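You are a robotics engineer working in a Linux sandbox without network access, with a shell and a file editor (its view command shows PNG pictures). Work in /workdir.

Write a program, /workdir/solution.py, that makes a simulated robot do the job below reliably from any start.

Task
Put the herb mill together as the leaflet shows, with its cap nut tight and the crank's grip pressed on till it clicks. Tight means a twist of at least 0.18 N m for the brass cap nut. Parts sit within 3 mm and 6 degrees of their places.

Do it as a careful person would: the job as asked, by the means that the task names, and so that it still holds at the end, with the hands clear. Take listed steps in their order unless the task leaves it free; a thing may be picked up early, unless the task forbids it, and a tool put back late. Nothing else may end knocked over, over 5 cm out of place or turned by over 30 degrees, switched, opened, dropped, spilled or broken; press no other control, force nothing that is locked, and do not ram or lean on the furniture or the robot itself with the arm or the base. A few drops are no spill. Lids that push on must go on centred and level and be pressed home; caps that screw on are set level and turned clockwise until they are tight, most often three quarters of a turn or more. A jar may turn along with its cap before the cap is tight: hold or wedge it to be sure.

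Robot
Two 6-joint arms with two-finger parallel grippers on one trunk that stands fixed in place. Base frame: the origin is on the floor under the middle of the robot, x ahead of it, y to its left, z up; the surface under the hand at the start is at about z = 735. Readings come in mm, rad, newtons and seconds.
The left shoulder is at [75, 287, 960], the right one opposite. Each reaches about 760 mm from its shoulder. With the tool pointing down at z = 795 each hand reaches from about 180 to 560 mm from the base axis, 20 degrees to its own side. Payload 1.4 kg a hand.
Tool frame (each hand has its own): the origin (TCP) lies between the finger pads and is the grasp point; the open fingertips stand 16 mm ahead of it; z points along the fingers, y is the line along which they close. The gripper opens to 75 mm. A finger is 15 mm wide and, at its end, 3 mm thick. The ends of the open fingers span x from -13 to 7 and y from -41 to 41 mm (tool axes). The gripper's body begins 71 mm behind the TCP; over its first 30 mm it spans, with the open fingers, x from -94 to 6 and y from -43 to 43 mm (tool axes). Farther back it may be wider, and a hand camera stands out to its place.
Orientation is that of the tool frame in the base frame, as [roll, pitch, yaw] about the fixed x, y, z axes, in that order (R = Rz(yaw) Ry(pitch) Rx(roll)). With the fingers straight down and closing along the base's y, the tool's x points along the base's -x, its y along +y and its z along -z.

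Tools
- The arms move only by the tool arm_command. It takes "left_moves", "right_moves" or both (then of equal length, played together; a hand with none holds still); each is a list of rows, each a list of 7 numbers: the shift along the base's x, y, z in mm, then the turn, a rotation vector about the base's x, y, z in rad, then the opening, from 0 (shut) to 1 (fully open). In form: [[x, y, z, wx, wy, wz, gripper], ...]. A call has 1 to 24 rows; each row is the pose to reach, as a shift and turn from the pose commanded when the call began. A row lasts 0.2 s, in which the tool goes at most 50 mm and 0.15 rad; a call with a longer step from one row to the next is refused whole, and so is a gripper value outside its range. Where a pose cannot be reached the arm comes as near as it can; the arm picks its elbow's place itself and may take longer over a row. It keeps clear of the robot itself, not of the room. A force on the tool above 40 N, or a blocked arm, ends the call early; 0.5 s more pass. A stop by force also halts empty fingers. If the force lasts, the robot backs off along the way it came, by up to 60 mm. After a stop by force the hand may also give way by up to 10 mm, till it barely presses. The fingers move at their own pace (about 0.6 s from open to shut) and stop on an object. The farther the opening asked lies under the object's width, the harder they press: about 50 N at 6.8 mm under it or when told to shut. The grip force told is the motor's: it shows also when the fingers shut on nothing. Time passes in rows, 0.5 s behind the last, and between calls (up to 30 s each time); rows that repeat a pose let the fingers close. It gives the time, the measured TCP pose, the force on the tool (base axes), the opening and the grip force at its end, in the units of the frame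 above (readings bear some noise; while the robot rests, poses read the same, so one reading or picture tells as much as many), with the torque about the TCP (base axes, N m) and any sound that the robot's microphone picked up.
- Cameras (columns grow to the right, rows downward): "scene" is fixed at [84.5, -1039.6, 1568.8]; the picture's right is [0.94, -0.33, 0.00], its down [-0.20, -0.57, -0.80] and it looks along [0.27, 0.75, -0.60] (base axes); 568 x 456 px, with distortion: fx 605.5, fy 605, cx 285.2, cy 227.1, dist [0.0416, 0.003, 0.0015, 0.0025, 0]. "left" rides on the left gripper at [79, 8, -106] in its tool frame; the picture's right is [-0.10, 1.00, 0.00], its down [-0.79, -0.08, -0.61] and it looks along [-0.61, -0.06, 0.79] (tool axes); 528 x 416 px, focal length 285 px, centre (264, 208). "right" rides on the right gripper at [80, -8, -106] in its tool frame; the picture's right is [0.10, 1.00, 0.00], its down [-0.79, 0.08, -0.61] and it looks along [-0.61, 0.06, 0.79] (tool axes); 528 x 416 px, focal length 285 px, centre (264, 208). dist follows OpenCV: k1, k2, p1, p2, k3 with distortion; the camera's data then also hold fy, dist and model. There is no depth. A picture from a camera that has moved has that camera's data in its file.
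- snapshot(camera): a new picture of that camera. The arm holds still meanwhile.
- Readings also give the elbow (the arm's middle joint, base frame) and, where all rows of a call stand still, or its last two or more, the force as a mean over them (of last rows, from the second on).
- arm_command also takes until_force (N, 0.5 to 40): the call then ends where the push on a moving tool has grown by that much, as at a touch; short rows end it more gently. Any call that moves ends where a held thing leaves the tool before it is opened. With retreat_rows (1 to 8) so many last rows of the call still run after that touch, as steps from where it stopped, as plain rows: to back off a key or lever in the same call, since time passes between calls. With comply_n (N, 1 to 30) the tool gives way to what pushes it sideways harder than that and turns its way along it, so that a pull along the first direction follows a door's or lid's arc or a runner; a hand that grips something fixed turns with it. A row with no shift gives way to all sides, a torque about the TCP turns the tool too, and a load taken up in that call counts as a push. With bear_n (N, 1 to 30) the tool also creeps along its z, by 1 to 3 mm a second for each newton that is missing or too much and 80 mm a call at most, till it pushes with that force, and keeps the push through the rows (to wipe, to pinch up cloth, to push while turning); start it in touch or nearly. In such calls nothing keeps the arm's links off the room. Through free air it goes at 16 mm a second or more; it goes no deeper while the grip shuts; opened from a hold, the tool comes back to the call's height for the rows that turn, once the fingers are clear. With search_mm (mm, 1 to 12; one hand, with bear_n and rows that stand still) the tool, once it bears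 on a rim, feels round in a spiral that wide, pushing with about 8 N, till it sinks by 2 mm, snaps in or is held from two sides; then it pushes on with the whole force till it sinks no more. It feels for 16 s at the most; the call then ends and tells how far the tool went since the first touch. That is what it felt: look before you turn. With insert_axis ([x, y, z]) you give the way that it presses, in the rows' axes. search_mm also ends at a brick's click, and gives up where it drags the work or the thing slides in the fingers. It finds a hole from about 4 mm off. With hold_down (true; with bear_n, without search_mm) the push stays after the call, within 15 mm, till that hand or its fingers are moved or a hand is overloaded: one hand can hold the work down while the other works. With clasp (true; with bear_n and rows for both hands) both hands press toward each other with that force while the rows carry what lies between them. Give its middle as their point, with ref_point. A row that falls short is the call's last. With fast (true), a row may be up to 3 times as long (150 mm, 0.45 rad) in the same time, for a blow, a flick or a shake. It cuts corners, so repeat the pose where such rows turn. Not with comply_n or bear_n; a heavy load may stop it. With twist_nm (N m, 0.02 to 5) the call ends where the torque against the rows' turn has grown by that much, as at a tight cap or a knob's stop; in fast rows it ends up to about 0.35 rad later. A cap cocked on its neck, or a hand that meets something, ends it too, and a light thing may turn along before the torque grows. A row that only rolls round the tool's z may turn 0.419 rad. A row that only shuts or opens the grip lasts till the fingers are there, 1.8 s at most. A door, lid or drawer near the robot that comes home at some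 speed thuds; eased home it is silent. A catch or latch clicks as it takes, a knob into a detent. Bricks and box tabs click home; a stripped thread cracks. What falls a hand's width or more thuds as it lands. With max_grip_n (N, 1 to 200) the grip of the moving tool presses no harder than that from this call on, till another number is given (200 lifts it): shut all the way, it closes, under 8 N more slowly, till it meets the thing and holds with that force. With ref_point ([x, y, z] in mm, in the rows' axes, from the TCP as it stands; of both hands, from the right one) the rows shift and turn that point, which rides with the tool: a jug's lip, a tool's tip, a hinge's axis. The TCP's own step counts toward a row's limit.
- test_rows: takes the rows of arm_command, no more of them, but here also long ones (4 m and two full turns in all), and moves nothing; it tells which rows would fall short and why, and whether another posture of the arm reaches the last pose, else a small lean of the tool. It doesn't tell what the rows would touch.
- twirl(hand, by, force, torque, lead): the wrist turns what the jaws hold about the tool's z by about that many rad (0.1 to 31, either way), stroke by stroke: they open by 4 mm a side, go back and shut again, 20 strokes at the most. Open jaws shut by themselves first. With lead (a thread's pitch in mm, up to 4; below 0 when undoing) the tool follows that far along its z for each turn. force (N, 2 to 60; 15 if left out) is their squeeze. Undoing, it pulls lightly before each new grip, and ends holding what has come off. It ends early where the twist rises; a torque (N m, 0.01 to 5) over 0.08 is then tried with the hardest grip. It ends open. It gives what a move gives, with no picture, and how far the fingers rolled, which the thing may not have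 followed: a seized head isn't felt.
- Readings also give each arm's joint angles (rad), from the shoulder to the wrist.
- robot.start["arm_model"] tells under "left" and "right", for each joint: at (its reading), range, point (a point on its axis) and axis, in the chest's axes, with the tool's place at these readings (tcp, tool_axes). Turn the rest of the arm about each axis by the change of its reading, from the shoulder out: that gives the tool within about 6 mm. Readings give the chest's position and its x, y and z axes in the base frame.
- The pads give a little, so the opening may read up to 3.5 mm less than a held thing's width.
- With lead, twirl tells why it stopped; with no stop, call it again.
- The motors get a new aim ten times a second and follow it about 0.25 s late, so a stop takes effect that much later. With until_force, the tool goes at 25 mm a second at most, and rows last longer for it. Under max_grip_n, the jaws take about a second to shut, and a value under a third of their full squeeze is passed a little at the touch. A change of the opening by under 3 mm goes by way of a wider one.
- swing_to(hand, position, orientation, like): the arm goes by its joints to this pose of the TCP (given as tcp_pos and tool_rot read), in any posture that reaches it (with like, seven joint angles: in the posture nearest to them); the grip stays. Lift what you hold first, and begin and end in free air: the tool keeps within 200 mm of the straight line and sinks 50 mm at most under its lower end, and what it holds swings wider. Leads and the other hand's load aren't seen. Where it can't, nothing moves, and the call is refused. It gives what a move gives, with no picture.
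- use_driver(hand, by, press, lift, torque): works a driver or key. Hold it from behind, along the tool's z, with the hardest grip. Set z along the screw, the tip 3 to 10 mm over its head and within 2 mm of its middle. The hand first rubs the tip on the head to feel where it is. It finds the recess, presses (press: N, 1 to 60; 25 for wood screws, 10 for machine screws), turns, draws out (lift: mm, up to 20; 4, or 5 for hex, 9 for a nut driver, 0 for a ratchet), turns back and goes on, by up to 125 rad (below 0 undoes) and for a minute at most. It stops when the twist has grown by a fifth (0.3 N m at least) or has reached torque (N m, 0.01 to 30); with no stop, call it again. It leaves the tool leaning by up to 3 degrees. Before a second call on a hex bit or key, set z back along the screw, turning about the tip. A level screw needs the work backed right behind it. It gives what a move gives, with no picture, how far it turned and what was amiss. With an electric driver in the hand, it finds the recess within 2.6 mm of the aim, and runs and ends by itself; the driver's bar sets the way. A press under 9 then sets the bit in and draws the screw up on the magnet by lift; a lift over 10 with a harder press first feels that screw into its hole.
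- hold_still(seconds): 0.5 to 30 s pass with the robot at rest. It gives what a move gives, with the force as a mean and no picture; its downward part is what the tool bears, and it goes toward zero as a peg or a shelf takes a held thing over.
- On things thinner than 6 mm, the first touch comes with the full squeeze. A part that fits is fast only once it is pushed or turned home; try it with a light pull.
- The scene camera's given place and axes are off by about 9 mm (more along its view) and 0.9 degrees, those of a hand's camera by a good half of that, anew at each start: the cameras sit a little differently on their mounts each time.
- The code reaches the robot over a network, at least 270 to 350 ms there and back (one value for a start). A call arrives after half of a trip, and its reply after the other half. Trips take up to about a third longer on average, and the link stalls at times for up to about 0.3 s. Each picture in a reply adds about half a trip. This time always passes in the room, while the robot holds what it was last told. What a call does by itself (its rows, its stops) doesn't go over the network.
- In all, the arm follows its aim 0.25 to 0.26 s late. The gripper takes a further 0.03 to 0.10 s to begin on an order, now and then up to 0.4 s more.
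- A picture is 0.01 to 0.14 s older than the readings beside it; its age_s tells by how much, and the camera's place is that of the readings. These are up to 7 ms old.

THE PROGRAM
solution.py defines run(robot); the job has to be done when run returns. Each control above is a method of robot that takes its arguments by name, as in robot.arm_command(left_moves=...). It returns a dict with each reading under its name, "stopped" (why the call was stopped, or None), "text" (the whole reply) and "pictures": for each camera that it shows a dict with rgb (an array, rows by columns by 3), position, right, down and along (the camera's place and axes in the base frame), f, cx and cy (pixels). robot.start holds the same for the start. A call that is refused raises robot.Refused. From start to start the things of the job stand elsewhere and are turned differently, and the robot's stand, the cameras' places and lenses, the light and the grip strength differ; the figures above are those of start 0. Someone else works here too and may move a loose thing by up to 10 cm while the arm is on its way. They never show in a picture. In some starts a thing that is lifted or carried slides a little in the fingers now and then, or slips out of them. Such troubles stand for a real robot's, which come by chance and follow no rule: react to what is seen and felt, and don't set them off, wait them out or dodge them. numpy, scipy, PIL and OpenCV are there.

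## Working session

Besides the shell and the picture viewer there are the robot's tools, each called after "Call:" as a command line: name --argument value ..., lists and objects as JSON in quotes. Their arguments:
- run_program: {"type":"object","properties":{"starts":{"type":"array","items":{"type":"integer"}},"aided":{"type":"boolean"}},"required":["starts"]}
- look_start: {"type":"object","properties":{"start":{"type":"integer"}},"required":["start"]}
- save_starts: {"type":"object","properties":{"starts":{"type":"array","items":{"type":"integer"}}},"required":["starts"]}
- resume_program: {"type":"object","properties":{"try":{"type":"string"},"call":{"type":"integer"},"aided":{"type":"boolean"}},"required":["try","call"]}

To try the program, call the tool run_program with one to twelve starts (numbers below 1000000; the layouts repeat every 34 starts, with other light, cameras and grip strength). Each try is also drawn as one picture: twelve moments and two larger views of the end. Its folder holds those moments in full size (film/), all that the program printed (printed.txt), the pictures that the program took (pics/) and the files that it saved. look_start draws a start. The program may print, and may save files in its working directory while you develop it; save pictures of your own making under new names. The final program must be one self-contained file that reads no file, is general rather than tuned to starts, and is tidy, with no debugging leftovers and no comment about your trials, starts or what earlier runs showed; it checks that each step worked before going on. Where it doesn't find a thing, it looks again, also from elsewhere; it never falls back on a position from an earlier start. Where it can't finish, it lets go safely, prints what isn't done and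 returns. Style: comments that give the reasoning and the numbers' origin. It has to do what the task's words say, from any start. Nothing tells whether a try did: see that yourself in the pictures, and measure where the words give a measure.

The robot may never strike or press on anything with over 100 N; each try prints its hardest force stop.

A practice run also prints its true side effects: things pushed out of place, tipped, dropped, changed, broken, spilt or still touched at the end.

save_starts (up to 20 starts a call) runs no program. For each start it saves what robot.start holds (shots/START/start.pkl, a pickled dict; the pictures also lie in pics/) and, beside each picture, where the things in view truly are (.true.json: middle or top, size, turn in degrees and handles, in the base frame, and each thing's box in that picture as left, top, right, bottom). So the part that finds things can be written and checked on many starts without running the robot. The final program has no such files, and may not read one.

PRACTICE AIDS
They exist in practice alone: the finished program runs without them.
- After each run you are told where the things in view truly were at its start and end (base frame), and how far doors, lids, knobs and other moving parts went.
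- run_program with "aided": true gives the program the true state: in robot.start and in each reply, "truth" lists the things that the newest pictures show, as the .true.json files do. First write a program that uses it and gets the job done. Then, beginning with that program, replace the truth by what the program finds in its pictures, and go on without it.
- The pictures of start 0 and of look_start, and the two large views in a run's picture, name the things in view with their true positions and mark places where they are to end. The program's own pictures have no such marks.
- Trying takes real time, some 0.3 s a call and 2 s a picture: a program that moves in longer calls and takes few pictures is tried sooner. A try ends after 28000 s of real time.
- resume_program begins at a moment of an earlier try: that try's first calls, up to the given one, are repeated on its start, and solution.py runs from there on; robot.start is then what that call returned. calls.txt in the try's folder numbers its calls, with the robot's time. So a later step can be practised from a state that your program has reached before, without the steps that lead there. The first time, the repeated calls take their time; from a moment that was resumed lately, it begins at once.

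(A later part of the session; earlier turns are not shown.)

```bash
cd /workdir; cat src/c_arm.py src/d_parts.py
```

```text
# ---------------------------------------------------------------------------
# The arms. Lengths and ranges are those of the arm model, with both arms' angles
# counted the same way round and the fifth from its middle.
# ---------------------------------------------------------------------------

BASES = {"left": np.array([60.0, 300.0, 0.0]), "right": np.array([60.0, -300.0, 0.0])}
SHOULDER, UPPER_ARM, FOREARM, WRIST = (20.0, 960.0), 264.0, (-60.0, 245.0), 74.0
WRIST_TO_TCP = np.array([44.0, 0.0, 166.25])
JOINT_LOW = np.array([-2.58, -1.536, 0.035, -1.536, -1.536, -2.059])
JOINT_HIGH = np.array([2.58, 2.059, 3.054, 1.536, 1.536, 2.059])
DRAG = np.array([9, 17, 15, 9, 8, 9]) / 1000    # rad by which friction makes a joint trail its aim
PLAY = 0.0027      # rad to either side, in the first joint, which gravity doesn't hold against its gear
USUAL_ERRORS = np.radians([0, 0, -0.4, 0.4, 0, 0, 0, 0.45, 0.6, 2.0, 0, 0])      # see true_joints


def links(base, joints):
    """The frames at the shoulder, the elbow, the forearm's end, the wrist and the TCP."""
    a = np.moveaxis(np.degrees(joints), -1, 0)
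    shoulder = pose(base) @ turned(2, a[0]) @ at(SHOULDER[0], 0, SHOULDER[1]) @ turned(1, a[1])
    elbow = shoulder @ at(z=UPPER_ARM) @ turned(1, a[2])
    forearm = elbow @ at(FOREARM[0], 0, FOREARM[1]) @ turned(1, a[3])
    wrist = forearm @ at(z=WRIST) @ turned(0, a[4]) @ turned(2, a[5])
    return shoulder, elbow, forearm, wrist, wrist @ pose(WRIST_TO_TCP)


def forward(base, joints):
    return links(base, joints)[-1]


def inverse(base, T):
    """The joint angles for a tool pose, with the elbow up; NaN where it is out of reach."""
    wrist = apply(T, -WRIST_TO_TCP) - base
    swivel = np.arctan2(wrist[..., 1], wrist[..., 0])
    M = turned(2, -np.degrees(swivel)) @ T
    pitch = np.arctan2(M[..., 0, 2], M[..., 2, 2])
    out = norm(wrist[..., :2]) - SHOULDER[0] - WRIST * np.sin(pitch)
    up = wrist[..., 2] - SHOULDER[1] - WRIST * np.cos(pitch)
    length = np.hypot(*FOREARM)
    cos = (out ** 2 + up ** 2 - UPPER_ARM ** 2 - length ** 2) / (2 * UPPER_ARM * length)
    bend = np.arccos(np.where(np.abs(cos) <= 1, cos, np.nan))
    shoulder = np.arctan2(out, up) - np.arctan2(length * np.sin(bend), UPPER_ARM + length * np.cos(bend))
    elbow = bend - np.arctan2(*FOREARM)
    return np.stack([swivel, shoulder, elbow, wrap(pitch - shoulder - elbow, 2 * np.pi),
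                     np.arcsin(np.clip(-M[..., 1, 2], -1, 1)), np.arctan2(M[..., 1, 0], M[..., 1, 1])], -1)


def levers(motor):
    """How far the hand stands out from each joint that bears its weight, per 400 mm."""
    upper, fore, hand = np.moveaxis(np.cumsum(motor[..., 1:4], -1), -1, 0)
    third = (WRIST + 50 * np.cos(motor[..., 4])) * np.sin(hand)
    second = third + FOREARM[0] * np.cos(fore) + FOREARM[1] * np.sin(fore)
    return np.stack([0 * hand, second + UPPER_ARM * np.sin(upper), second, third, 0 * hand, 0 * hand], -1) / 400


def true_joints(motor, errors):
    """errors: each joint's offset from its motor's reading, then its sag under load."""
    return motor + errors[..., :6] + errors[..., 6:12] * levers(motor)


class Trouble(Exception):
    """A step did not work out."""


class Arm:
    """One arm. It is steered in true poses and joint angles; `errors` and `mount`, which the
    cameras measure, link these to what the motors read."""

    def __init__(self, robot, hand):
        self.robot, self.hand, self.base = robot, hand, BASES[hand]
        self.errors = USUAL_ERRORS
        self.drag = np.array([-DRAG, DRAG])     # per joint, when it runs backward and forward
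        self.grip, self.held, self.hold = 1.0, None, None       # hold: the held part's pose in the tool frame
        self.adrift = True      # rows count from the last command; is that unknown?
        self.swivel = 0.0       # the first joint's angle behind its play
        self.read(robot.start)
        self.aim = self.motor.copy()
        picture = robot.start["pictures"][hand]
        axes = np.c_[picture["right"], picture["down"], picture["along"]]
        camera = pose(picture["position"], Rotation.from_matrix(axes).as_matrix())
        self.mount = self.mount_seen = inv(self.reading) @ camera

    def read(self, reply):
        self.reply = reply
        turn = Rotation.from_euler("xyz", reply[self.hand + "_tool_rot"]).as_matrix()
        self.reading = pose(reply[self.hand + "_tcp_pos"], turn)
        self.motor = inverse(self.base, self.reading)
        self.motor[0] = self.swivel = np.clip(self.swivel, self.motor[0] - PLAY, self.motor[0] + PLAY)
        self.opening = reply[self.hand + "_opening"]
        self.force = np.array(reply[self.hand + "_force"])
        return reply

    @property
    def joints(self):
        return true_joints(self.motor, self.errors)

    @property
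    def tool(self):
        return forward(self.base, self.joints)

    def motor_for(self, joints):
        motor = joints
        for _ in range(3):
            motor = motor + joints - true_joints(motor, self.errors)
        return motor

    def slack(self, joints):
        """How far, in rad, the nearest joint is from its end, or the elbow from straight."""
        motor = self.motor_for(joints)
        low = np.maximum(JOINT_LOW, [-9, -9, 0.55, -9, -1.3, -9])
        high = np.minimum(JOINT_HIGH, [9, 9, 9, 9, 1.3, 9])
        return np.nan_to_num(np.minimum(motor - low, high - motor).min(-1), nan=-1)

    def send(self, aims, **options):
        """Plays motor aims, one a row. A call that is stopped ends the play."""
        for first in range(0, len(aims), 20):
            part = np.clip(aims[first:first + 20], JOINT_LOW, JOINT_HIGH)
            rows = gap(forward(self.base, part), forward(self.base, self.aim))
            rows = np.c_[rows, np.full(len(rows), self.grip)].tolist()
            self.read(self.robot.arm_command(**{self.hand + "_moves": rows}, **options))
            self.aim = part[-1]
            if self.reply["stopped"] or any("out of reach" in key for key in self.reply):
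                self.aim, self.adrift = self.motor.copy(), True
                return False
        return True

    def follow(self, path, pace=30.0, learn=0.5, **options):
        """Runs through true joint angles at up to `pace` mm a row, easing in and out. The aim
        leads each joint by its drag, which is measured anew after each move in free air."""
        knots = np.vstack([self.motor, self.motor_for(np.atleast_2d(path))])
        fine = np.vstack([np.linspace(a, b, 8, endpoint=False) for a, b in zip(knots, knots[1:])] + [knots[-1]])
        tools = forward(self.base, fine)
        steps = gap(tools[1:], tools[:-1])
        length = np.r_[0, np.cumsum(np.maximum(norm(steps[:, :3]), 330 * norm(steps[:, 3:])) + 1e-6)]
        count = int(length[-1] / pace) + 4
        speeds = np.minimum(np.minimum(np.arange(1, count + 1) / 2, np.arange(count, 0, -1) ** 2 / 12), 1)
        marks = np.cumsum(speeds) / speeds.sum() * length[-1]
        motors = np.stack([np.interp(marks, length, column) for column in fine.T], -1)
        aims, lead, pivot, way = [], self.aim - self.motor, self.motor.copy(), np.zeros(6)
        for motor in motors:
            moving = np.abs(motor - pivot) > 0.001
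            way = np.where(moving, np.sign(motor - pivot), way)
            pivot = np.where(moving, motor, pivot)
            wanted = np.where(way == 0, lead, self.drag[(way > 0) * 1, np.arange(6)])
            lead = lead + np.clip(wanted - lead, -0.015, 0.015)
            aims.append(motor + lead)
        aims.append(motors[-1] + wanted)
        start = self.motor
        if way[0]:
            self.swivel = motors[:, 0].min() if way[0] > 0 else motors[:, 0].max()
        done = self.send(np.array(aims), **options)
        if done and learn:
            ran = (way != 0) & ((np.abs(self.motor - start) > 0.003) | (len(knots) > 2))
            self.drag[(way[ran] > 0) * 1, np.nonzero(ran)[0]] += learn * np.clip(motors[-1] - self.motor, -0.04, 0.04)[ran]
        return done

    def line(self, target, pace=15.0, **options):
        """Takes the tool straight to a pose."""
        tool = self.tool
        path = inverse(self.base, nudged(tool, np.linspace(0, 1, 7)[1:, None] * gap(target, tool)))
        if np.isnan(path).any():
            raise Trouble("a pose is out of reach")
        return self.follow(path, pace, **options)

    def settle(self, target, onward=-UP, within=0.5):
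        """Brings the tool to a pose precisely. Friction repeats itself when a joint comes from
        the same side, so each try takes a short run-up, in the direction of the move that is
        to follow; joints that this move leaves at rest take a run-up of their own."""
        joints = inverse(self.base, target)
        run_up = joints - inverse(self.base, shifted(target, -8 * np.asarray(onward)))
        if np.isnan(run_up).any():
            raise Trouble("a pose is out of reach")
        run_up = np.where(run_up < -0.002, -1, 1) * np.maximum(np.abs(run_up), 0.008)
        for learn in (0.8, 0.6, 0.5, 0.4, 0.3):
            self.follow([joints - run_up, joints], 4.0, learn)
            miss = gap(target, self.tool)
            if norm(np.cross(miss[:3], onward)) < within and norm(miss[:3]) < 3 * within and norm(miss[3:]) < 0.008:
                break
        return miss

    def set_grip(self, opening, **options):
        self.grip = float(np.clip(opening / 75, 0, 1))
        return self.send(np.array([self.aim] * 2), **options)

    def resync(self):
        """Rows count from the last command, which is unknown at first and after a stop.
        A swing to where the tool is makes it known."""
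        T = self.reading
        self.aim, self.adrift = inverse(self.base, T), False
        self.read(self.robot.swing_to(hand=self.hand, position=T[:3, 3].tolist(),
                                      orientation=Rotation.from_matrix(T[:3, :3]).as_euler("xyz").tolist(),
                                      like=list(self.reply[self.hand + "_joint angles"])))


def tool_at(place, yaw=0.0, pitch=0.0, roll=0.0):
    """A tool pose: fingers down, the camera looking along `yaw`, then leaning by `pitch` so
    that the fingers point that way too, and by `roll` to the side."""
    return pose(place) @ turned(2, yaw) @ turned(0, roll) @ turned(1, 180 - np.asarray(pitch))


# ---------------------------------------------------------------------------
# The things of the job. Sizes were measured in the hand cameras. Each frame has z = 0 at
# the thing's underside, as it sits in the mill.
# ---------------------------------------------------------------------------

TABLE, BOARD_TOP = 735.0, 744.0


def mill_shape():
    """The opening for the catch box faces -y; the collar's notches lie on the x axis."""
    shape = Shape(2.0).box(-69.4, 69.4, -69.4, 69.4, 3, 8.6).box(-68, 68, -68, 68, 0, 10.2, False)
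    shape.box(-49.6, 49.6, 40, 50, 10, 50, False).lines((-49.6, 50, 10.2), (49.6, 50, 10.2))
    shape.box(-54, 54, -50, 54, 50, 57.6)
    shape.lathe([(28.3, 57.6), (34.85, 57.6), (34.85, 73.6), (28.3, 73.6)], [1], [1])
    shape.lathe([(0, 57.6), (4.1, 57.6), (4.1, 80.6), (2.9, 83.6), (0, 83.6)], [3], [1, 2])
    for s in (-1, 1):
        shape.box(s * 28.8, s * 49.6, -49.5, 50, 10, 50, False)
        shape.lines((s * 28.8, -49.5, 50), (s * 28.8, -49.5, 10.2), (s * 49.6, -49.5, 10.2), (s * 49.6, 50, 10.2),
                    (s * 49.6, 50, 50)).lines((s * 49.6, -49.5, 10.2), (s * 49.6, -49.5, 50))
        shape.circle(28.3, 73.6, arc=(s * 90 - 77.5, s * 90 + 77.5)).circle(34.85, 73.6, arc=(s * 90 - 80, s * 90 + 80))
        for y in (-6.1, 6.1):
            shape.lines((s * 27.6, y, 73.6), (s * 34.3, y, 73.6))
    return shape


def ring_shape():
    shape = Shape(1).lathe([(22, 0), (27.4, 0), (27.4, 27.2), (25.8, 29.7), (22, 29.7)], [1, 3, 4], [1, 2])
    return shape.box(26.4, 34, -3.3, 3.3, 8, 13).box(-34, -26.4, -3.3, 3.3, 8, 13)


def cone_shape():
    profile = [(0, 0), (17.1, 0), (7.8, 20.9), (5.9, 20.9), (5.9, 89.4), (2.6, 89.4), (2.6, 96.7), (2.6, 108.5),
               (1.8, 110.5), (0, 110.5)]
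    return Shape(1).lathe(profile, [1, 2, 4, 8], [1, 3, 6]).box(-3.9, 3.9, -3.9, 3.9, 89.4, 96.7, False)


def crank_shape():
    """The square hole is at the origin, the pin on the x axis."""
    half = [(-11.8, -8.9), (-8.8, -11.9), (13, -11.9), (69.7, -8.5), (74.6, -7), (78.6, -2.5)]
    shape = Shape(1).prism(half + [(x, -y) for x, y in half[::-1]], 0, 7).loop(rectangle(-4.3, 4.3, -4.3, 4.3), 7)
    return shape.lathe([(0, 7), (4, 7), (4, 23.3), (2.5, 25.8), (0, 25.8)], [1, 3], [1, 2], at(69.7))


def box_shape():
    """The front plate's back is at y = 0, the knob toward -y."""
    shape = Shape().box(-33.6, 33.6, -5.9, 0, 0.5, 39.6).box(-27.2, 27.2, 0, 81.5, 0, 3, False)
    for wall in ((-27.2, -23.8, 0, 81.5), (23.8, 27.2, 0, 81.5), (-27.2, 27.2, 78, 81.5), (-27.2, 27.2, 0, 3.5)):
        shape.box(*wall, 0, 36, False)
    for z in (0, 36):
        shape.lines((-27.2, 0, z), (-27.2, 81.5, z), (27.2, 81.5, z), (27.2, 0, z))
    for x in (-27.2, 27.2):
        shape.lines((x, 81.5, 0), (x, 81.5, 36))
    shape.loop(rectangle(-23.8, 23.8, 3.5, 78), 36).loop(rectangle(-23.8, 23.8, 3.5, 78), 3)
    return shape.lathe([(0, 0), (4.7, 0), (4.7, 8), (8, 11), (8, 19), (0, 19)], [4], [1, 2, 3], at(0, -5.9, 20) @ turned(0, 90))


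def board_shape():
    """Its long side lies along y. A peg and two rails stand on it."""
    shape = Shape(6.0).box(-150, 150, -400, 400, 0, 9).box(-35, -19, 305, 321, 9, 21, False)
    return shape.box(-90, -54, -249, -237, 9, 21, False).box(-90, -54, -307, -295, 9, 21, False)


def grips(tips, width, leans, yaws=(0,), x=0.0, y=0.0):
    """Ways to hold a part: the tool's pose in the part's frame, the width between the fingers
    and the lean. The pads, 9 mm ahead of the TCP, meet over (x, y); the fingertips end at `tips`."""
    found = []
    for yaw, lean in itertools.product(yaws, leans):
        sin, cos = np.sin(np.radians(lean)), np.cos(np.radians(lean))
        height = tips + 7.3 * cos + max(5.1 * sin, -8.5 * sin)
        found.append(SimpleNamespace(tool=tool_at((x, y, height), yaw, lean) @ at(z=-9), width=width, lean=lean))
    return found


class Part:
    def __init__(self, name, shape, spin=360, ways=(), seat=0.0):
        """spin: the turn about z after which it is the same to the hand; seat: its height in the mill."""
        self.name, self.shape, self.grips, self.seat = name, shape, ways, seat
        self.spins = turned(2, np.arange(0, 360, spin))
        self.middle = (shape.cloud.min(0) + shape.cloud.max(0)) / 2
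        self.radius = norm(shape.cloud - self.middle).max()


ROUND, LEANS = 15, range(-30, 51, 10)
SQUARE = Part("square on the shaft", Shape(0.5).box(-3.9, 3.9, -3.9, 3.9, 89.4, 96.7))
BOARD = Part("work board", board_shape())
MILL = Part("mill body", mill_shape(), 360, grips(61, 69.7, LEANS, [a for a in range(0, 360, 15) if abs(a % 180 - 90) > 20]))
SCREEN = Part("brass screen", Shape(1).lathe(
    [(4.55, 0), (27.2, 0), (27.2, 2.7), (24.1, 2.7), (24.1, 1), (8.8, 1), (8.8, 14), (4.55, 14)], [1, 2, 3, 6, 7], [5]),
    ROUND, grips(4.5, 17.6, LEANS), 57.6)
RING = Part("ring burr", ring_shape(), 180, grips(16.5, 54.8, LEANS, range(0, 180, 15)), 60.3)
CONE = Part("cone burr", cone_shape(), ROUND, grips(48, 11.8, range(-120, 121, 10)), 71.6)
HOPPER = Part("red hopper", Shape().lathe(
    [(28.6, 0), (31.6, 0), (31.6, 14.2), (46.8, 37.7), (46.8, 51.2), (44.35, 51.2), (44.35, 40), (22.15, 14.2),
     (28.6, 14.2)], [1, 4, 5, 7], [1, 2, 3]), ROUND, grips(41, 2.5, LEANS, (-90, 90), x=45.6), 78.0)
LID = Part("hopper lid", Shape().lathe(
    [(6.35, 0), (41.7, 0), (41.7, 5), (47.3, 6), (47.3, 8), (12.4, 12), (12.4, 24.7), (6.35, 24.7)], [4, 5, 6, 7], [5]),
    ROUND, grips(14.5, 24.8, LEANS), 122.7)
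SPACER = Part("white spacer", Shape(1).lathe([(6.5, 0), (11.07, 0), (11.07, 13.8), (6.5, 13.8)], [1, 2, 3], [1]),
              ROUND, grips(3.5, 22.1, LEANS), 147.4)
CRANK = Part("crank", crank_shape(), 360, grips(1.5, 22.5, LEANS, (0, 180), x=24), 161.0)
NUT = Part("brass cap nut", Shape(1).lathe(
    [(0, 0), (13.2, 0), (13.2, 13.4), (9, 17.5), (4.5, 19.2), (0, 19.6)], [1, 2], [1, 2, 3]),
    ROUND, grips(3, 26.4, LEANS), 168.0)
GRIP = Part("crank grip", Shape(1).lathe(
    [(0, 0), (8.2, 0), (10.3, 6), (12.9, 12), (13.3, 18), (13.7, 24), (11.7, 31.2), (5, 34.5), (0, 35)],
    [1, 6], [1, 2, 3, 4, 5, 6]), ROUND, grips(14, 27, LEANS), 168.0)
BOX = Part("catch box", box_shape(), 360, grips(16, 54.4, LEANS, (-90, 90), y=25) + grips(29.5, 9.4, LEANS, (0, 180), y=-1.2), 10.2)
PARTS = [SCREEN, RING, CONE, HOPPER, LID, SPACER, CRANK, NUT, GRIP, BOX]
```

```bash
cd /workdir; cat src/e_view.py src/f_calib.py src/g_room.py
```

```text
# ---------------------------------------------------------------------------
# Seeing: a shape's edges are laid over a picture and its pose is moved till they fit.
# ---------------------------------------------------------------------------

def spread(sideways, height, tilt, spin):
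    """How well a pose is known, as the inverse variances of a nudge: mm, mm, degrees, degrees."""
    return np.diag(np.r_[sideways, sideways, height, np.radians([tilt, tilt, spin])] ** -2.0)


class View:
    """A hand camera's picture, with the arm's readings at that time."""

    def __init__(self, arm, picture):
        self.arm, self.motor = arm, arm.motor
        self.rgb = np.asarray(picture["rgb"])
        self.focal, self.centre = picture["f"], np.array([picture["cx"], picture["cy"]])
        # The square root evens out the contrast between light and shade.
        self.image = cv2.GaussianBlur(np.sqrt(self.rgb.astype(np.float32)) * 16, (0, 0), 0.6)
        self.pieces = finger_pieces(arm.opening) + [np.array(list(itertools.product((-94, 6), (-50, 50), (-100, -58))))]
        self.blockers = []      # (shape, pose) of other things that may hide an edge
        self.update()

    def update(self):
        """Places the camera as the arm's calibration now has it."""
        self.tool = forward(self.arm.base, true_joints(self.motor, self.arm.errors))
        self.camera = self.tool @ self.arm.mount

    @property
    def eye(self):
        return self.camera[:3, 3]

    def project(self, points):
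        local = apply(inv(self.camera), points)
        return self.centre + self.focal * local[..., :2] / np.maximum(local[..., 2:], 1)

    def ray(self, pixel):
        return unit(np.r_[(pixel - self.centre) / self.focal, 1]) @ self.camera[:3, :3].T

    @cached_property
    def hulls(self):
        return [ConvexHull(piece).equations for piece in self.pieces]

    def shows(self, points):
        """Which points lie in the picture and aren't behind the hand or another thing."""
        pixels = self.project(points)
        shown = ((pixels > 4) & (pixels < np.array(self.rgb.shape[1::-1]) - 4)).all(-1)
        ends, eye = apply(inv(self.tool), points), self.arm.mount[:3, 3]
        for planes in self.hulls:
            start, rate = planes[:, :3] @ eye + planes[:, 3] - 0.8, (ends - eye) @ planes[:, :3].T
            crossing = -start / np.where(np.abs(rate) < 1e-9, 1e-9, rate)
            enter, leave = np.where(rate < 0, crossing, 0).max(1), np.where(rate >= 0, crossing, 1).min(1)
            shown &= enter >= np.minimum(leave, 1)
        for shape, T in self.blockers:
            shown[shown] = ~shape.hides(apply(inv(T), points[shown]), apply(inv(T), self.eye))
        return shown

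    def outline(self, shape, T):
        """A shape's visible edge points (in its own frame) and their planes' normals."""
        points, normals = shape.contour(apply(inv(T), self.eye))
        shown = self.shows(apply(T, points))
        return points[shown], normals[shown]

    def across(self, T, normals):
        return unit((normals @ T[:3, :3].T @ self.camera[:3, :3])[:, :2])

    def edges(self, pixels, across, reach):
        """Per point, how far along `across` the likeliest edge lies, and how clear it is (0 to 1)."""
        steps = np.arange(-reach - 1, reach + 1.01, 0.5)
        lines = pixels[:, None] + steps[:, None] * across[:, None] - 0.5
        strip = 0
        for aside in (-1, 0, 1):
            spots = (lines + aside * (across[:, ::-1] * [1, -1])[:, None]).astype(np.float32)
            strip = strip + cv2.remap(self.image, spots, None, cv2.INTER_CUBIC, borderMode=cv2.BORDER_REPLICATE) / 3
        slope = norm(strip[:, 2:] - strip[:, :-2])
        before, here, after = slope[:, :-2], slope[:, 1:-1], slope[:, 2:]
        peak = (here >= before) & (here > after)
        offset = np.where(peak, steps[2:-2] + 0.25 * (before - after) / np.minimum(before - 2 * here + after, -1e-6), 0)
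        clear = peak * here / (here + 8)
        best = np.arange(len(pixels)), (clear * np.exp(-0.5 * (offset / (0.6 * reach)) ** 2)).argmax(1)
        return offset[best], clear[best]

    @cached_property
    def edge_maps(self):
        """For 12 directions, how clearly an edge runs across that direction at each pixel."""
        gx, gy = cv2.Scharr(self.image, -1, 1, 0) / 32, cv2.Scharr(self.image, -1, 0, 1) / 32
        xx, xy, yy = (gx * gx).sum(2), (gx * gy).sum(2), (gy * gy).sum(2)
        slopes = [np.sqrt(np.maximum(xx * c * c + 2 * xy * c * s + yy * s * s, 0))
                  for c, s in [(float(np.cos(a)), float(np.sin(a))) for a in np.arange(12) * np.pi / 12]]
        maps = []
        for k in range(12):
            excess = np.maximum(slopes[k] - slopes[k - 6], 0)
            maps.append(np.pad(cv2.GaussianBlur(excess / (excess + 5) * 255, (0, 0), 1.0).astype(np.uint8), 64))
        return np.array(maps)

    def slide(self, shape, T, reach):
        """Slides a shape's outline by up to `reach` pixels to where most edges lie under it.
        Gives the match (0 to 1) and the pose shifted across the line of sight."""
        points, normals = self.outline(shape, T)
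        if len(points) < 12:
            return 0.0, T
        pick = np.linspace(0, len(points) - 1, min(len(points), 160)).astype(int)
        pixels = self.project(apply(T, points[pick]))
        ways = np.round(heading(self.across(T, normals[pick])) / 15).astype(int) % 12
        total = np.zeros((2 * reach + 1,) * 2, np.float32)
        for (col, row), way in zip(pixels.astype(int) + 64 - reach, ways):
            total += self.edge_maps[way, row:row + 2 * reach + 1, col:col + 2 * reach + 1]
        row, col = np.unravel_index(total.argmax(), total.shape)
        middle = apply(T, points.mean(0))
        ray = self.ray(self.project(middle) + [col - reach, row - reach])
        return total.max() / 255 / len(pick), shifted(T, self.eye + ray * norm(middle - self.eye) - middle)

    def fit(self, shape, T, known, reaches=(4, 3, 2, 1.5, 1.5), expected=None):
        """Moves a pose till the shape's edges lie on those of the picture; `known` holds it near
        the expected pose. Gives the pose, the share of the outline that fits, and what this
        picture alone says about a nudge from it (normal equations `weight`, `pull`)."""
        expected = T if expected is None else expected
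        fit = SimpleNamespace(pose=T, share=0.0, length=0.0, weight=np.zeros((6, 6)), pull=np.zeros(6), view=self)
        for count, reach in enumerate(reaches):
            if count % 2 == 0:
                points, normals = self.outline(shape, fit.pose)
            if len(points) < 10:
                break
            placed, across = apply(fit.pose, points), self.across(fit.pose, normals)
            offset, clear = self.edges(self.project(placed), across, reach)
            local = apply(inv(self.camera), placed)
            scale = self.focal / local[:, 2:]
            slope = np.c_[across, -(across * local[:, :2]).sum(1) / local[:, 2]] * scale @ self.camera[:3, :3].T
            rows = np.c_[slope, np.cross(placed - fit.pose[:3, 3], slope)]
            # Neighbouring points err alike: 8 pixels of outline count as one reading, good to 0.3 pixels.
            span = shape.spacing * scale[:, 0]
            weights = clear / (1 + (offset / (0.3 * reach)) ** 2) * span / 8 / 0.3 ** 2
            fit.weight, pull = (rows.T * weights) @ rows, (rows.T * weights) @ offset
            step = np.linalg.solve(fit.weight + known, pull + known @ gap(expected, fit.pose))
            fit.pose, fit.pull = nudged(fit.pose, step), pull - fit.weight @ step
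            fit.length = span.sum()
            fit.share = np.mean(np.minimum(clear / 0.4, 1) * (np.abs(offset - rows @ step) < 0.7))
        return fit


# ---------------------------------------------------------------------------
# Calibration. The readings are off by a few degrees and the cameras sit loosely. Both errors
# stay the same within a start, so they follow from seeing the same things from several poses.
# ---------------------------------------------------------------------------

ERROR_SIZES = np.radians([1.0, 1.3, 1.4, 2.2, 1.4, 1.8, 0.001, 0.3, 0.4, 0.8, 0.001, 0.001])     # offsets, sags


class Thing:
    """A part at one place, with the pictures that show it there."""

    def __init__(self, part, T, known=spread(200, 8, 10, 60)):
        self.part, self.pose, self.sightings = part, T, []
        self.guess, self.known = T, known       # unless told otherwise: on the table, the board or its edge

    @property
    def middle(self):
        return apply(self.pose, self.part.middle)

    def saw(self, fit):
        """Keeps a fit, in the camera's axes. The arm model leaves the camera's place open by
        0.6 mm and 0.15 degrees, which is added to the fit's own doubt."""
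        back = inv(fit.view.camera)
        axes = np.kron(np.eye(2), back[:3, :3])
        local = back @ fit.pose
        doubt = axes @ np.linalg.inv(fit.weight + spread(100, 100, 60, 60)) @ axes.T
        lever = np.eye(6)
        lever[:3, 3:] = np.cross(local[:3, 3], np.eye(3))
        shake = lever @ np.linalg.inv(spread(0.6, 0.6, 0.15, 0.15)) @ lever.T
        self.sightings.append(SimpleNamespace(
            arm=fit.view.arm, motor=fit.view.motor, local=local, lean=doubt @ axes @ fit.pull,
            scale=np.linalg.cholesky(np.linalg.inv(doubt + shake)).T))


def find_mount(view):
    """Places the camera on its hand by the open fingers' outline. It may sit 15 mm from where
    it is said to be, but is turned by only half a degree."""
    arm, shape = view.arm, finger_edges(view.arm.opening)
    view.hulls = []
    sight = unit(view.tool[:3, 3] - view.eye)
    tries = sorted((view.slide(shape, shifted(view.tool, sight * far), 40) for far in np.arange(-16, 16.1, 1.5)),
                   key=lambda found: -found[0])
    fit = max((view.fit(shape, T, spread(8, 8, 0.3, 0.3), (4, 3, 3, 2, 2, 1.5, 1.5)) for _, T in tries[:3]),
              key=lambda fit: fit.share)
    del view.hulls
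    if fit.share > 0.6:
        arm.mount = arm.mount_seen = inv(fit.pose) @ view.camera
        view.update()
    return fit.share > 0.6


def adjust(arms, things, rounds=3):
    """Finds the joint errors, camera mounts and poses of things that agree best with all
    sightings (Gauss-Newton; a sighting that disagrees with the rest counts less)."""
    things = [thing for thing in things if thing.sightings]
    seen = [(k, s) for k, thing in enumerate(things) for s in thing.sightings]
    which, side = np.array([k for k, _ in seen]), np.array([arms.index(s.arm) for _, s in seen])
    motor, local, lean, scale = (np.array([getattr(s, key) for _, s in seen]) for key in ("motor", "local", "lean", "scale"))
    bases, rows = np.array([arm.base for arm in arms])[side], np.arange(len(seen))

    def misfit(step):
        """The sightings' residuals if all arms (18 numbers) and all things (6) take this step."""
        errors = np.array([arm.errors for arm in arms])[side] + step[:12]
        mounts = np.array([pose(step[12:15], rodrigues(step[15:18])) @ arm.mount for arm in arms])[side]
        poses = nudged(np.array([thing.pose for thing in things]), step[18:])[which]
        cameras = forward(bases, true_joints(motor, errors)) @ mounts
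        return (scale @ (gap(inv(cameras) @ poses, local) - lean)[..., None])[..., 0]

    for _ in range(rounds):
        residual = misfit(np.zeros(24))
        slopes = np.stack([(misfit(1e-5 * step) - residual) / 1e-5 for step in np.eye(24)], -1)
        J = np.zeros((len(seen), 6, 36 + 6 * len(things)))
        for k in range(24):
            J[rows, :, 18 * side + k if k < 18 else 18 + 6 * which + k] = slopes[..., k]
        trust = 1 / np.sqrt(1 + (residual ** 2).sum(1) / max(20, 3 * np.median((residual ** 2).sum(1))))
        J, residual = (J * trust[:, None, None]).reshape(6 * len(seen), -1), (residual * trust[:, None]).ravel()
        # The fingers fix the mount about the TCP.
        known = [np.r_[ERROR_SIZES ** -2.0, spread(0.5, 0.5, 0.4, 0.4).diagonal()] for arm in arms]
        known += [thing.known.diagonal() for thing in things]
        back = [np.r_[USUAL_ERRORS - arm.errors, gap(arm.mount_seen @ inv(arm.mount), np.eye(4))] for arm in arms]
        back += [gap(thing.guess, thing.pose) for thing in things]
        known, back = np.concatenate(known), np.concatenate(back)
        step = np.linalg.solve(J.T @ J + np.diag(known), known * back - J.T @ residual)
        for arm, own in zip(arms, step[:36].reshape(2, 18)):
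            arm.errors = arm.errors + own[:12]
            arm.mount = pose(own[12:15], rodrigues(own[15:])) @ arm.mount
        for thing, own in zip(things, step[36:].reshape(-1, 6)):
            thing.pose = nudged(thing.pose, own)
    return norm(misfit(np.zeros(24)))


# ---------------------------------------------------------------------------
# The room: what stands where, and how the arms get past it.
# ---------------------------------------------------------------------------

def span(first, last, step):
    return np.linspace(first, last, int(np.ceil(norm(np.subtract(last, first).reshape(-1)) / step)) + 1)


@cache
def hand_spheres(opening):
    """Spheres (x, y, z, radius) in the tool frame that cover a hand. The fingertips are bare
    points; farther back the radius adds room for what isn't known exactly."""
    spheres = []
    for piece, step, radius in zip(finger_pieces(opening), (5, 7, 12) * 2, (0, 2, 5) * 2):
        for a, b in ((0, 2), (1, 3)):
            for left, right in span(piece[[a, b]], piece[[a + 4, b + 4]], step * 1.4):
                spheres += [(*point, radius) for point in span(left, right, step)]
    spheres += [(x, y, -78, 14) for x in span(-88, 0, 15) for y in span(-40, 40, 15)]
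    spheres += [(-44, 0, z, 52) for z in (-115, -145)] + [(*point, 16) for point in span((0, 0, -115), (80, 0, -115), 20)]
    return np.array(spheres + [(86, 0, -112, 30)])


def arm_spheres(arm, joints, opening=None, load=None):
    """Centres and radii of spheres that cover an arm, its hand and a load (points in the tool frame)."""
    shoulder, elbow, forearm, wrist, tool = links(arm.base, joints)
    hand = hand_spheres(round(arm.opening if opening is None else opening))
    if load is not None:
        hand = np.vstack([hand, np.c_[load, np.zeros(len(load))]])
    centres = [apply(shoulder, span((0, 0, 130), (0, 0, UPPER_ARM), 70)), apply(elbow, span((-60, 0, 0), (-60, 0, 245), 50)),
               apply(wrist, [(0, 0, 0), (-60, 0, 0)]), apply(tool, hand[:, :3])]
    return np.concatenate(centres, -2), np.r_[np.full(11, 50.0), hand[:, 3]]


def load_of(arm):
    return apply(arm.hold, arm.held.shape.cloud) if arm.held else None


class Room:
    def __init__(self, arms):
        self.arms, self.things = arms, {}

    def ground(self, points):
        """The height of the table or board under points."""
        if BOARD not in self.things:
            return np.full(points.shape[:-1], BOARD_TOP)
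        local = apply(inv(self.things[BOARD].pose), points)
        return np.where((np.abs(local[..., :2]) < [150, 400]).all(-1), BOARD_TOP, TABLE)

    def rested(self, part, T):
        """The pose raised or lowered till the part touches the ground."""
        cloud = apply(T, part.shape.cloud)
        return shifted(T, UP * (self.ground(cloud) - cloud[:, 2]).max())

    def distance(self, points, parts, reach):
        """From points to the nearest of these parts, or `reach` if that is less."""
        flat = points.reshape(-1, 3)
        nearest = np.full(len(flat), float(reach))
        for part in parts:
            local = apply(inv(self.things[part].pose), flat)
            near = ((local > part.shape.cloud.min(0) - reach) & (local < part.shape.cloud.max(0) + reach)).all(1)
            if near.any():
                nearest[near] = np.minimum(nearest[near], part.shape.distance(local[near]))
        return nearest.reshape(points.shape[:-1])

    def fixed_distance(self, points):
        """From points to the robot's stand and arm columns, and to the wall on its left."""
        x, y, z = np.moveaxis(points, -1, 0)
        stand = norm(np.maximum(np.stack([x - 162, np.abs(y) - 452, z - 862], -1), 0))
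        column = norm(np.stack([x - 60, np.abs(y) - 300, np.maximum(z - 950, 0)], -1)) - 50
        wall = (self.things[BOARD].pose[1, 3] + 595 if BOARD in self.things else 470) - y
        return np.minimum(np.minimum(stand, column), wall)

    def clearance(self, arm, joints, opening=None, load=None, snug=(), skip=(), other=None):
        """The least room around an arm, for each of a stack of joint angles. Toward the ground and
        the `snug` parts, whose places the camera will tell exactly, each mm counts as 4."""
        centres, radii = arm_spheres(arm, joints, opening, load)
        parts = [part for part in self.things if part not in skip]
        exact = np.minimum(centres[..., 2] - TABLE, self.distance(centres, [p for p in parts if p in snug or p is BOARD], 70))
        rough = np.minimum(self.fixed_distance(centres), self.distance(centres, [p for p in parts if p not in snug and p is not BOARD], 70))
        room = np.minimum(4 * (exact - radii), rough - radii - 2).min(-1)
        partner = self.arms[arm is self.arms[0]]
        others, sizes = arm_spheres(partner, partner.joints if other is None else other, load=load_of(partner))
        few, some = coarse(radii), coarse(sizes)
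        apart = norm(centres[..., few, None, :] - others[some]) - radii[few, None] - sizes[some]
        return np.minimum(room, apart.min((-1, -2)) - 8)

    def route(self, arm, goal, skip=()):
        """Joint angles that lead to the goal: straight there, or else first up, then over, then down."""
        start, best = arm.joints, (-np.inf, None)
        ends = np.array([start, goal])
        heights = forward(arm.base, ends)[:, 2, 3]
        wanted = min(15, self.clearance(arm, ends, load=load_of(arm), skip=skip).min() - 1)
        for level in [0, *(heights.max() + np.array([0, 20, 45, 75, 110, 150, 200]))]:
            rises = [[raised(arm, end, rise) for rise in span(0, max(0, level - height), 30)] for end, height in zip(ends, heights)]
            knots = np.array(rises[0] + rises[1][::-1])
            if np.isnan(knots).any():
                continue
            path = np.vstack([span(a, b, 0.04) for a, b in zip(knots, knots[1:])])
            room = self.clearance(arm, path, load=load_of(arm), skip=skip)
            tips = forward(arm.base, path)[:, :3, 3]
            aside = np.minimum(norm(tips[:, :2] - tips[0, :2]), norm(tips[:, :2] - tips[-1, :2]))
            spare = (room - np.minimum(15, wanted + aside / 3)).min()
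            if spare >= 0:
                return knots[1:]
            best = max(best, (room.min(), knots[1:]), key=lambda found: found[0])
        if best[0] < min(0, wanted):
            raise Trouble("there is no free way for the arm")
        return best[1]


def coarse(radii):
    """All large spheres and every fifth small one."""
    return (radii > 15) | (np.arange(len(radii)) % 5 == 0)


def raised(arm, joints, rise):
    """Joint angles for the tool that much higher; where it can't, it leans outward."""
    T = shifted(forward(arm.base, joints), rise * UP)
    side = np.cross(unit((T[:3, 3] - arm.base) * [1, 1, 0]), UP)
    leans = np.radians(np.arange(0, 61, 4))[:, None]
    found = inverse(arm.base, nudged(T, np.c_[0 * leans * side, leans * side]))
    good = (arm.slack(found) > min(0.05, arm.slack(joints) - 0.01)) & (np.abs(found - joints).max(1) < 1.5)
    return found[good.argmax()] if good.any() else np.full(6, np.nan)
```

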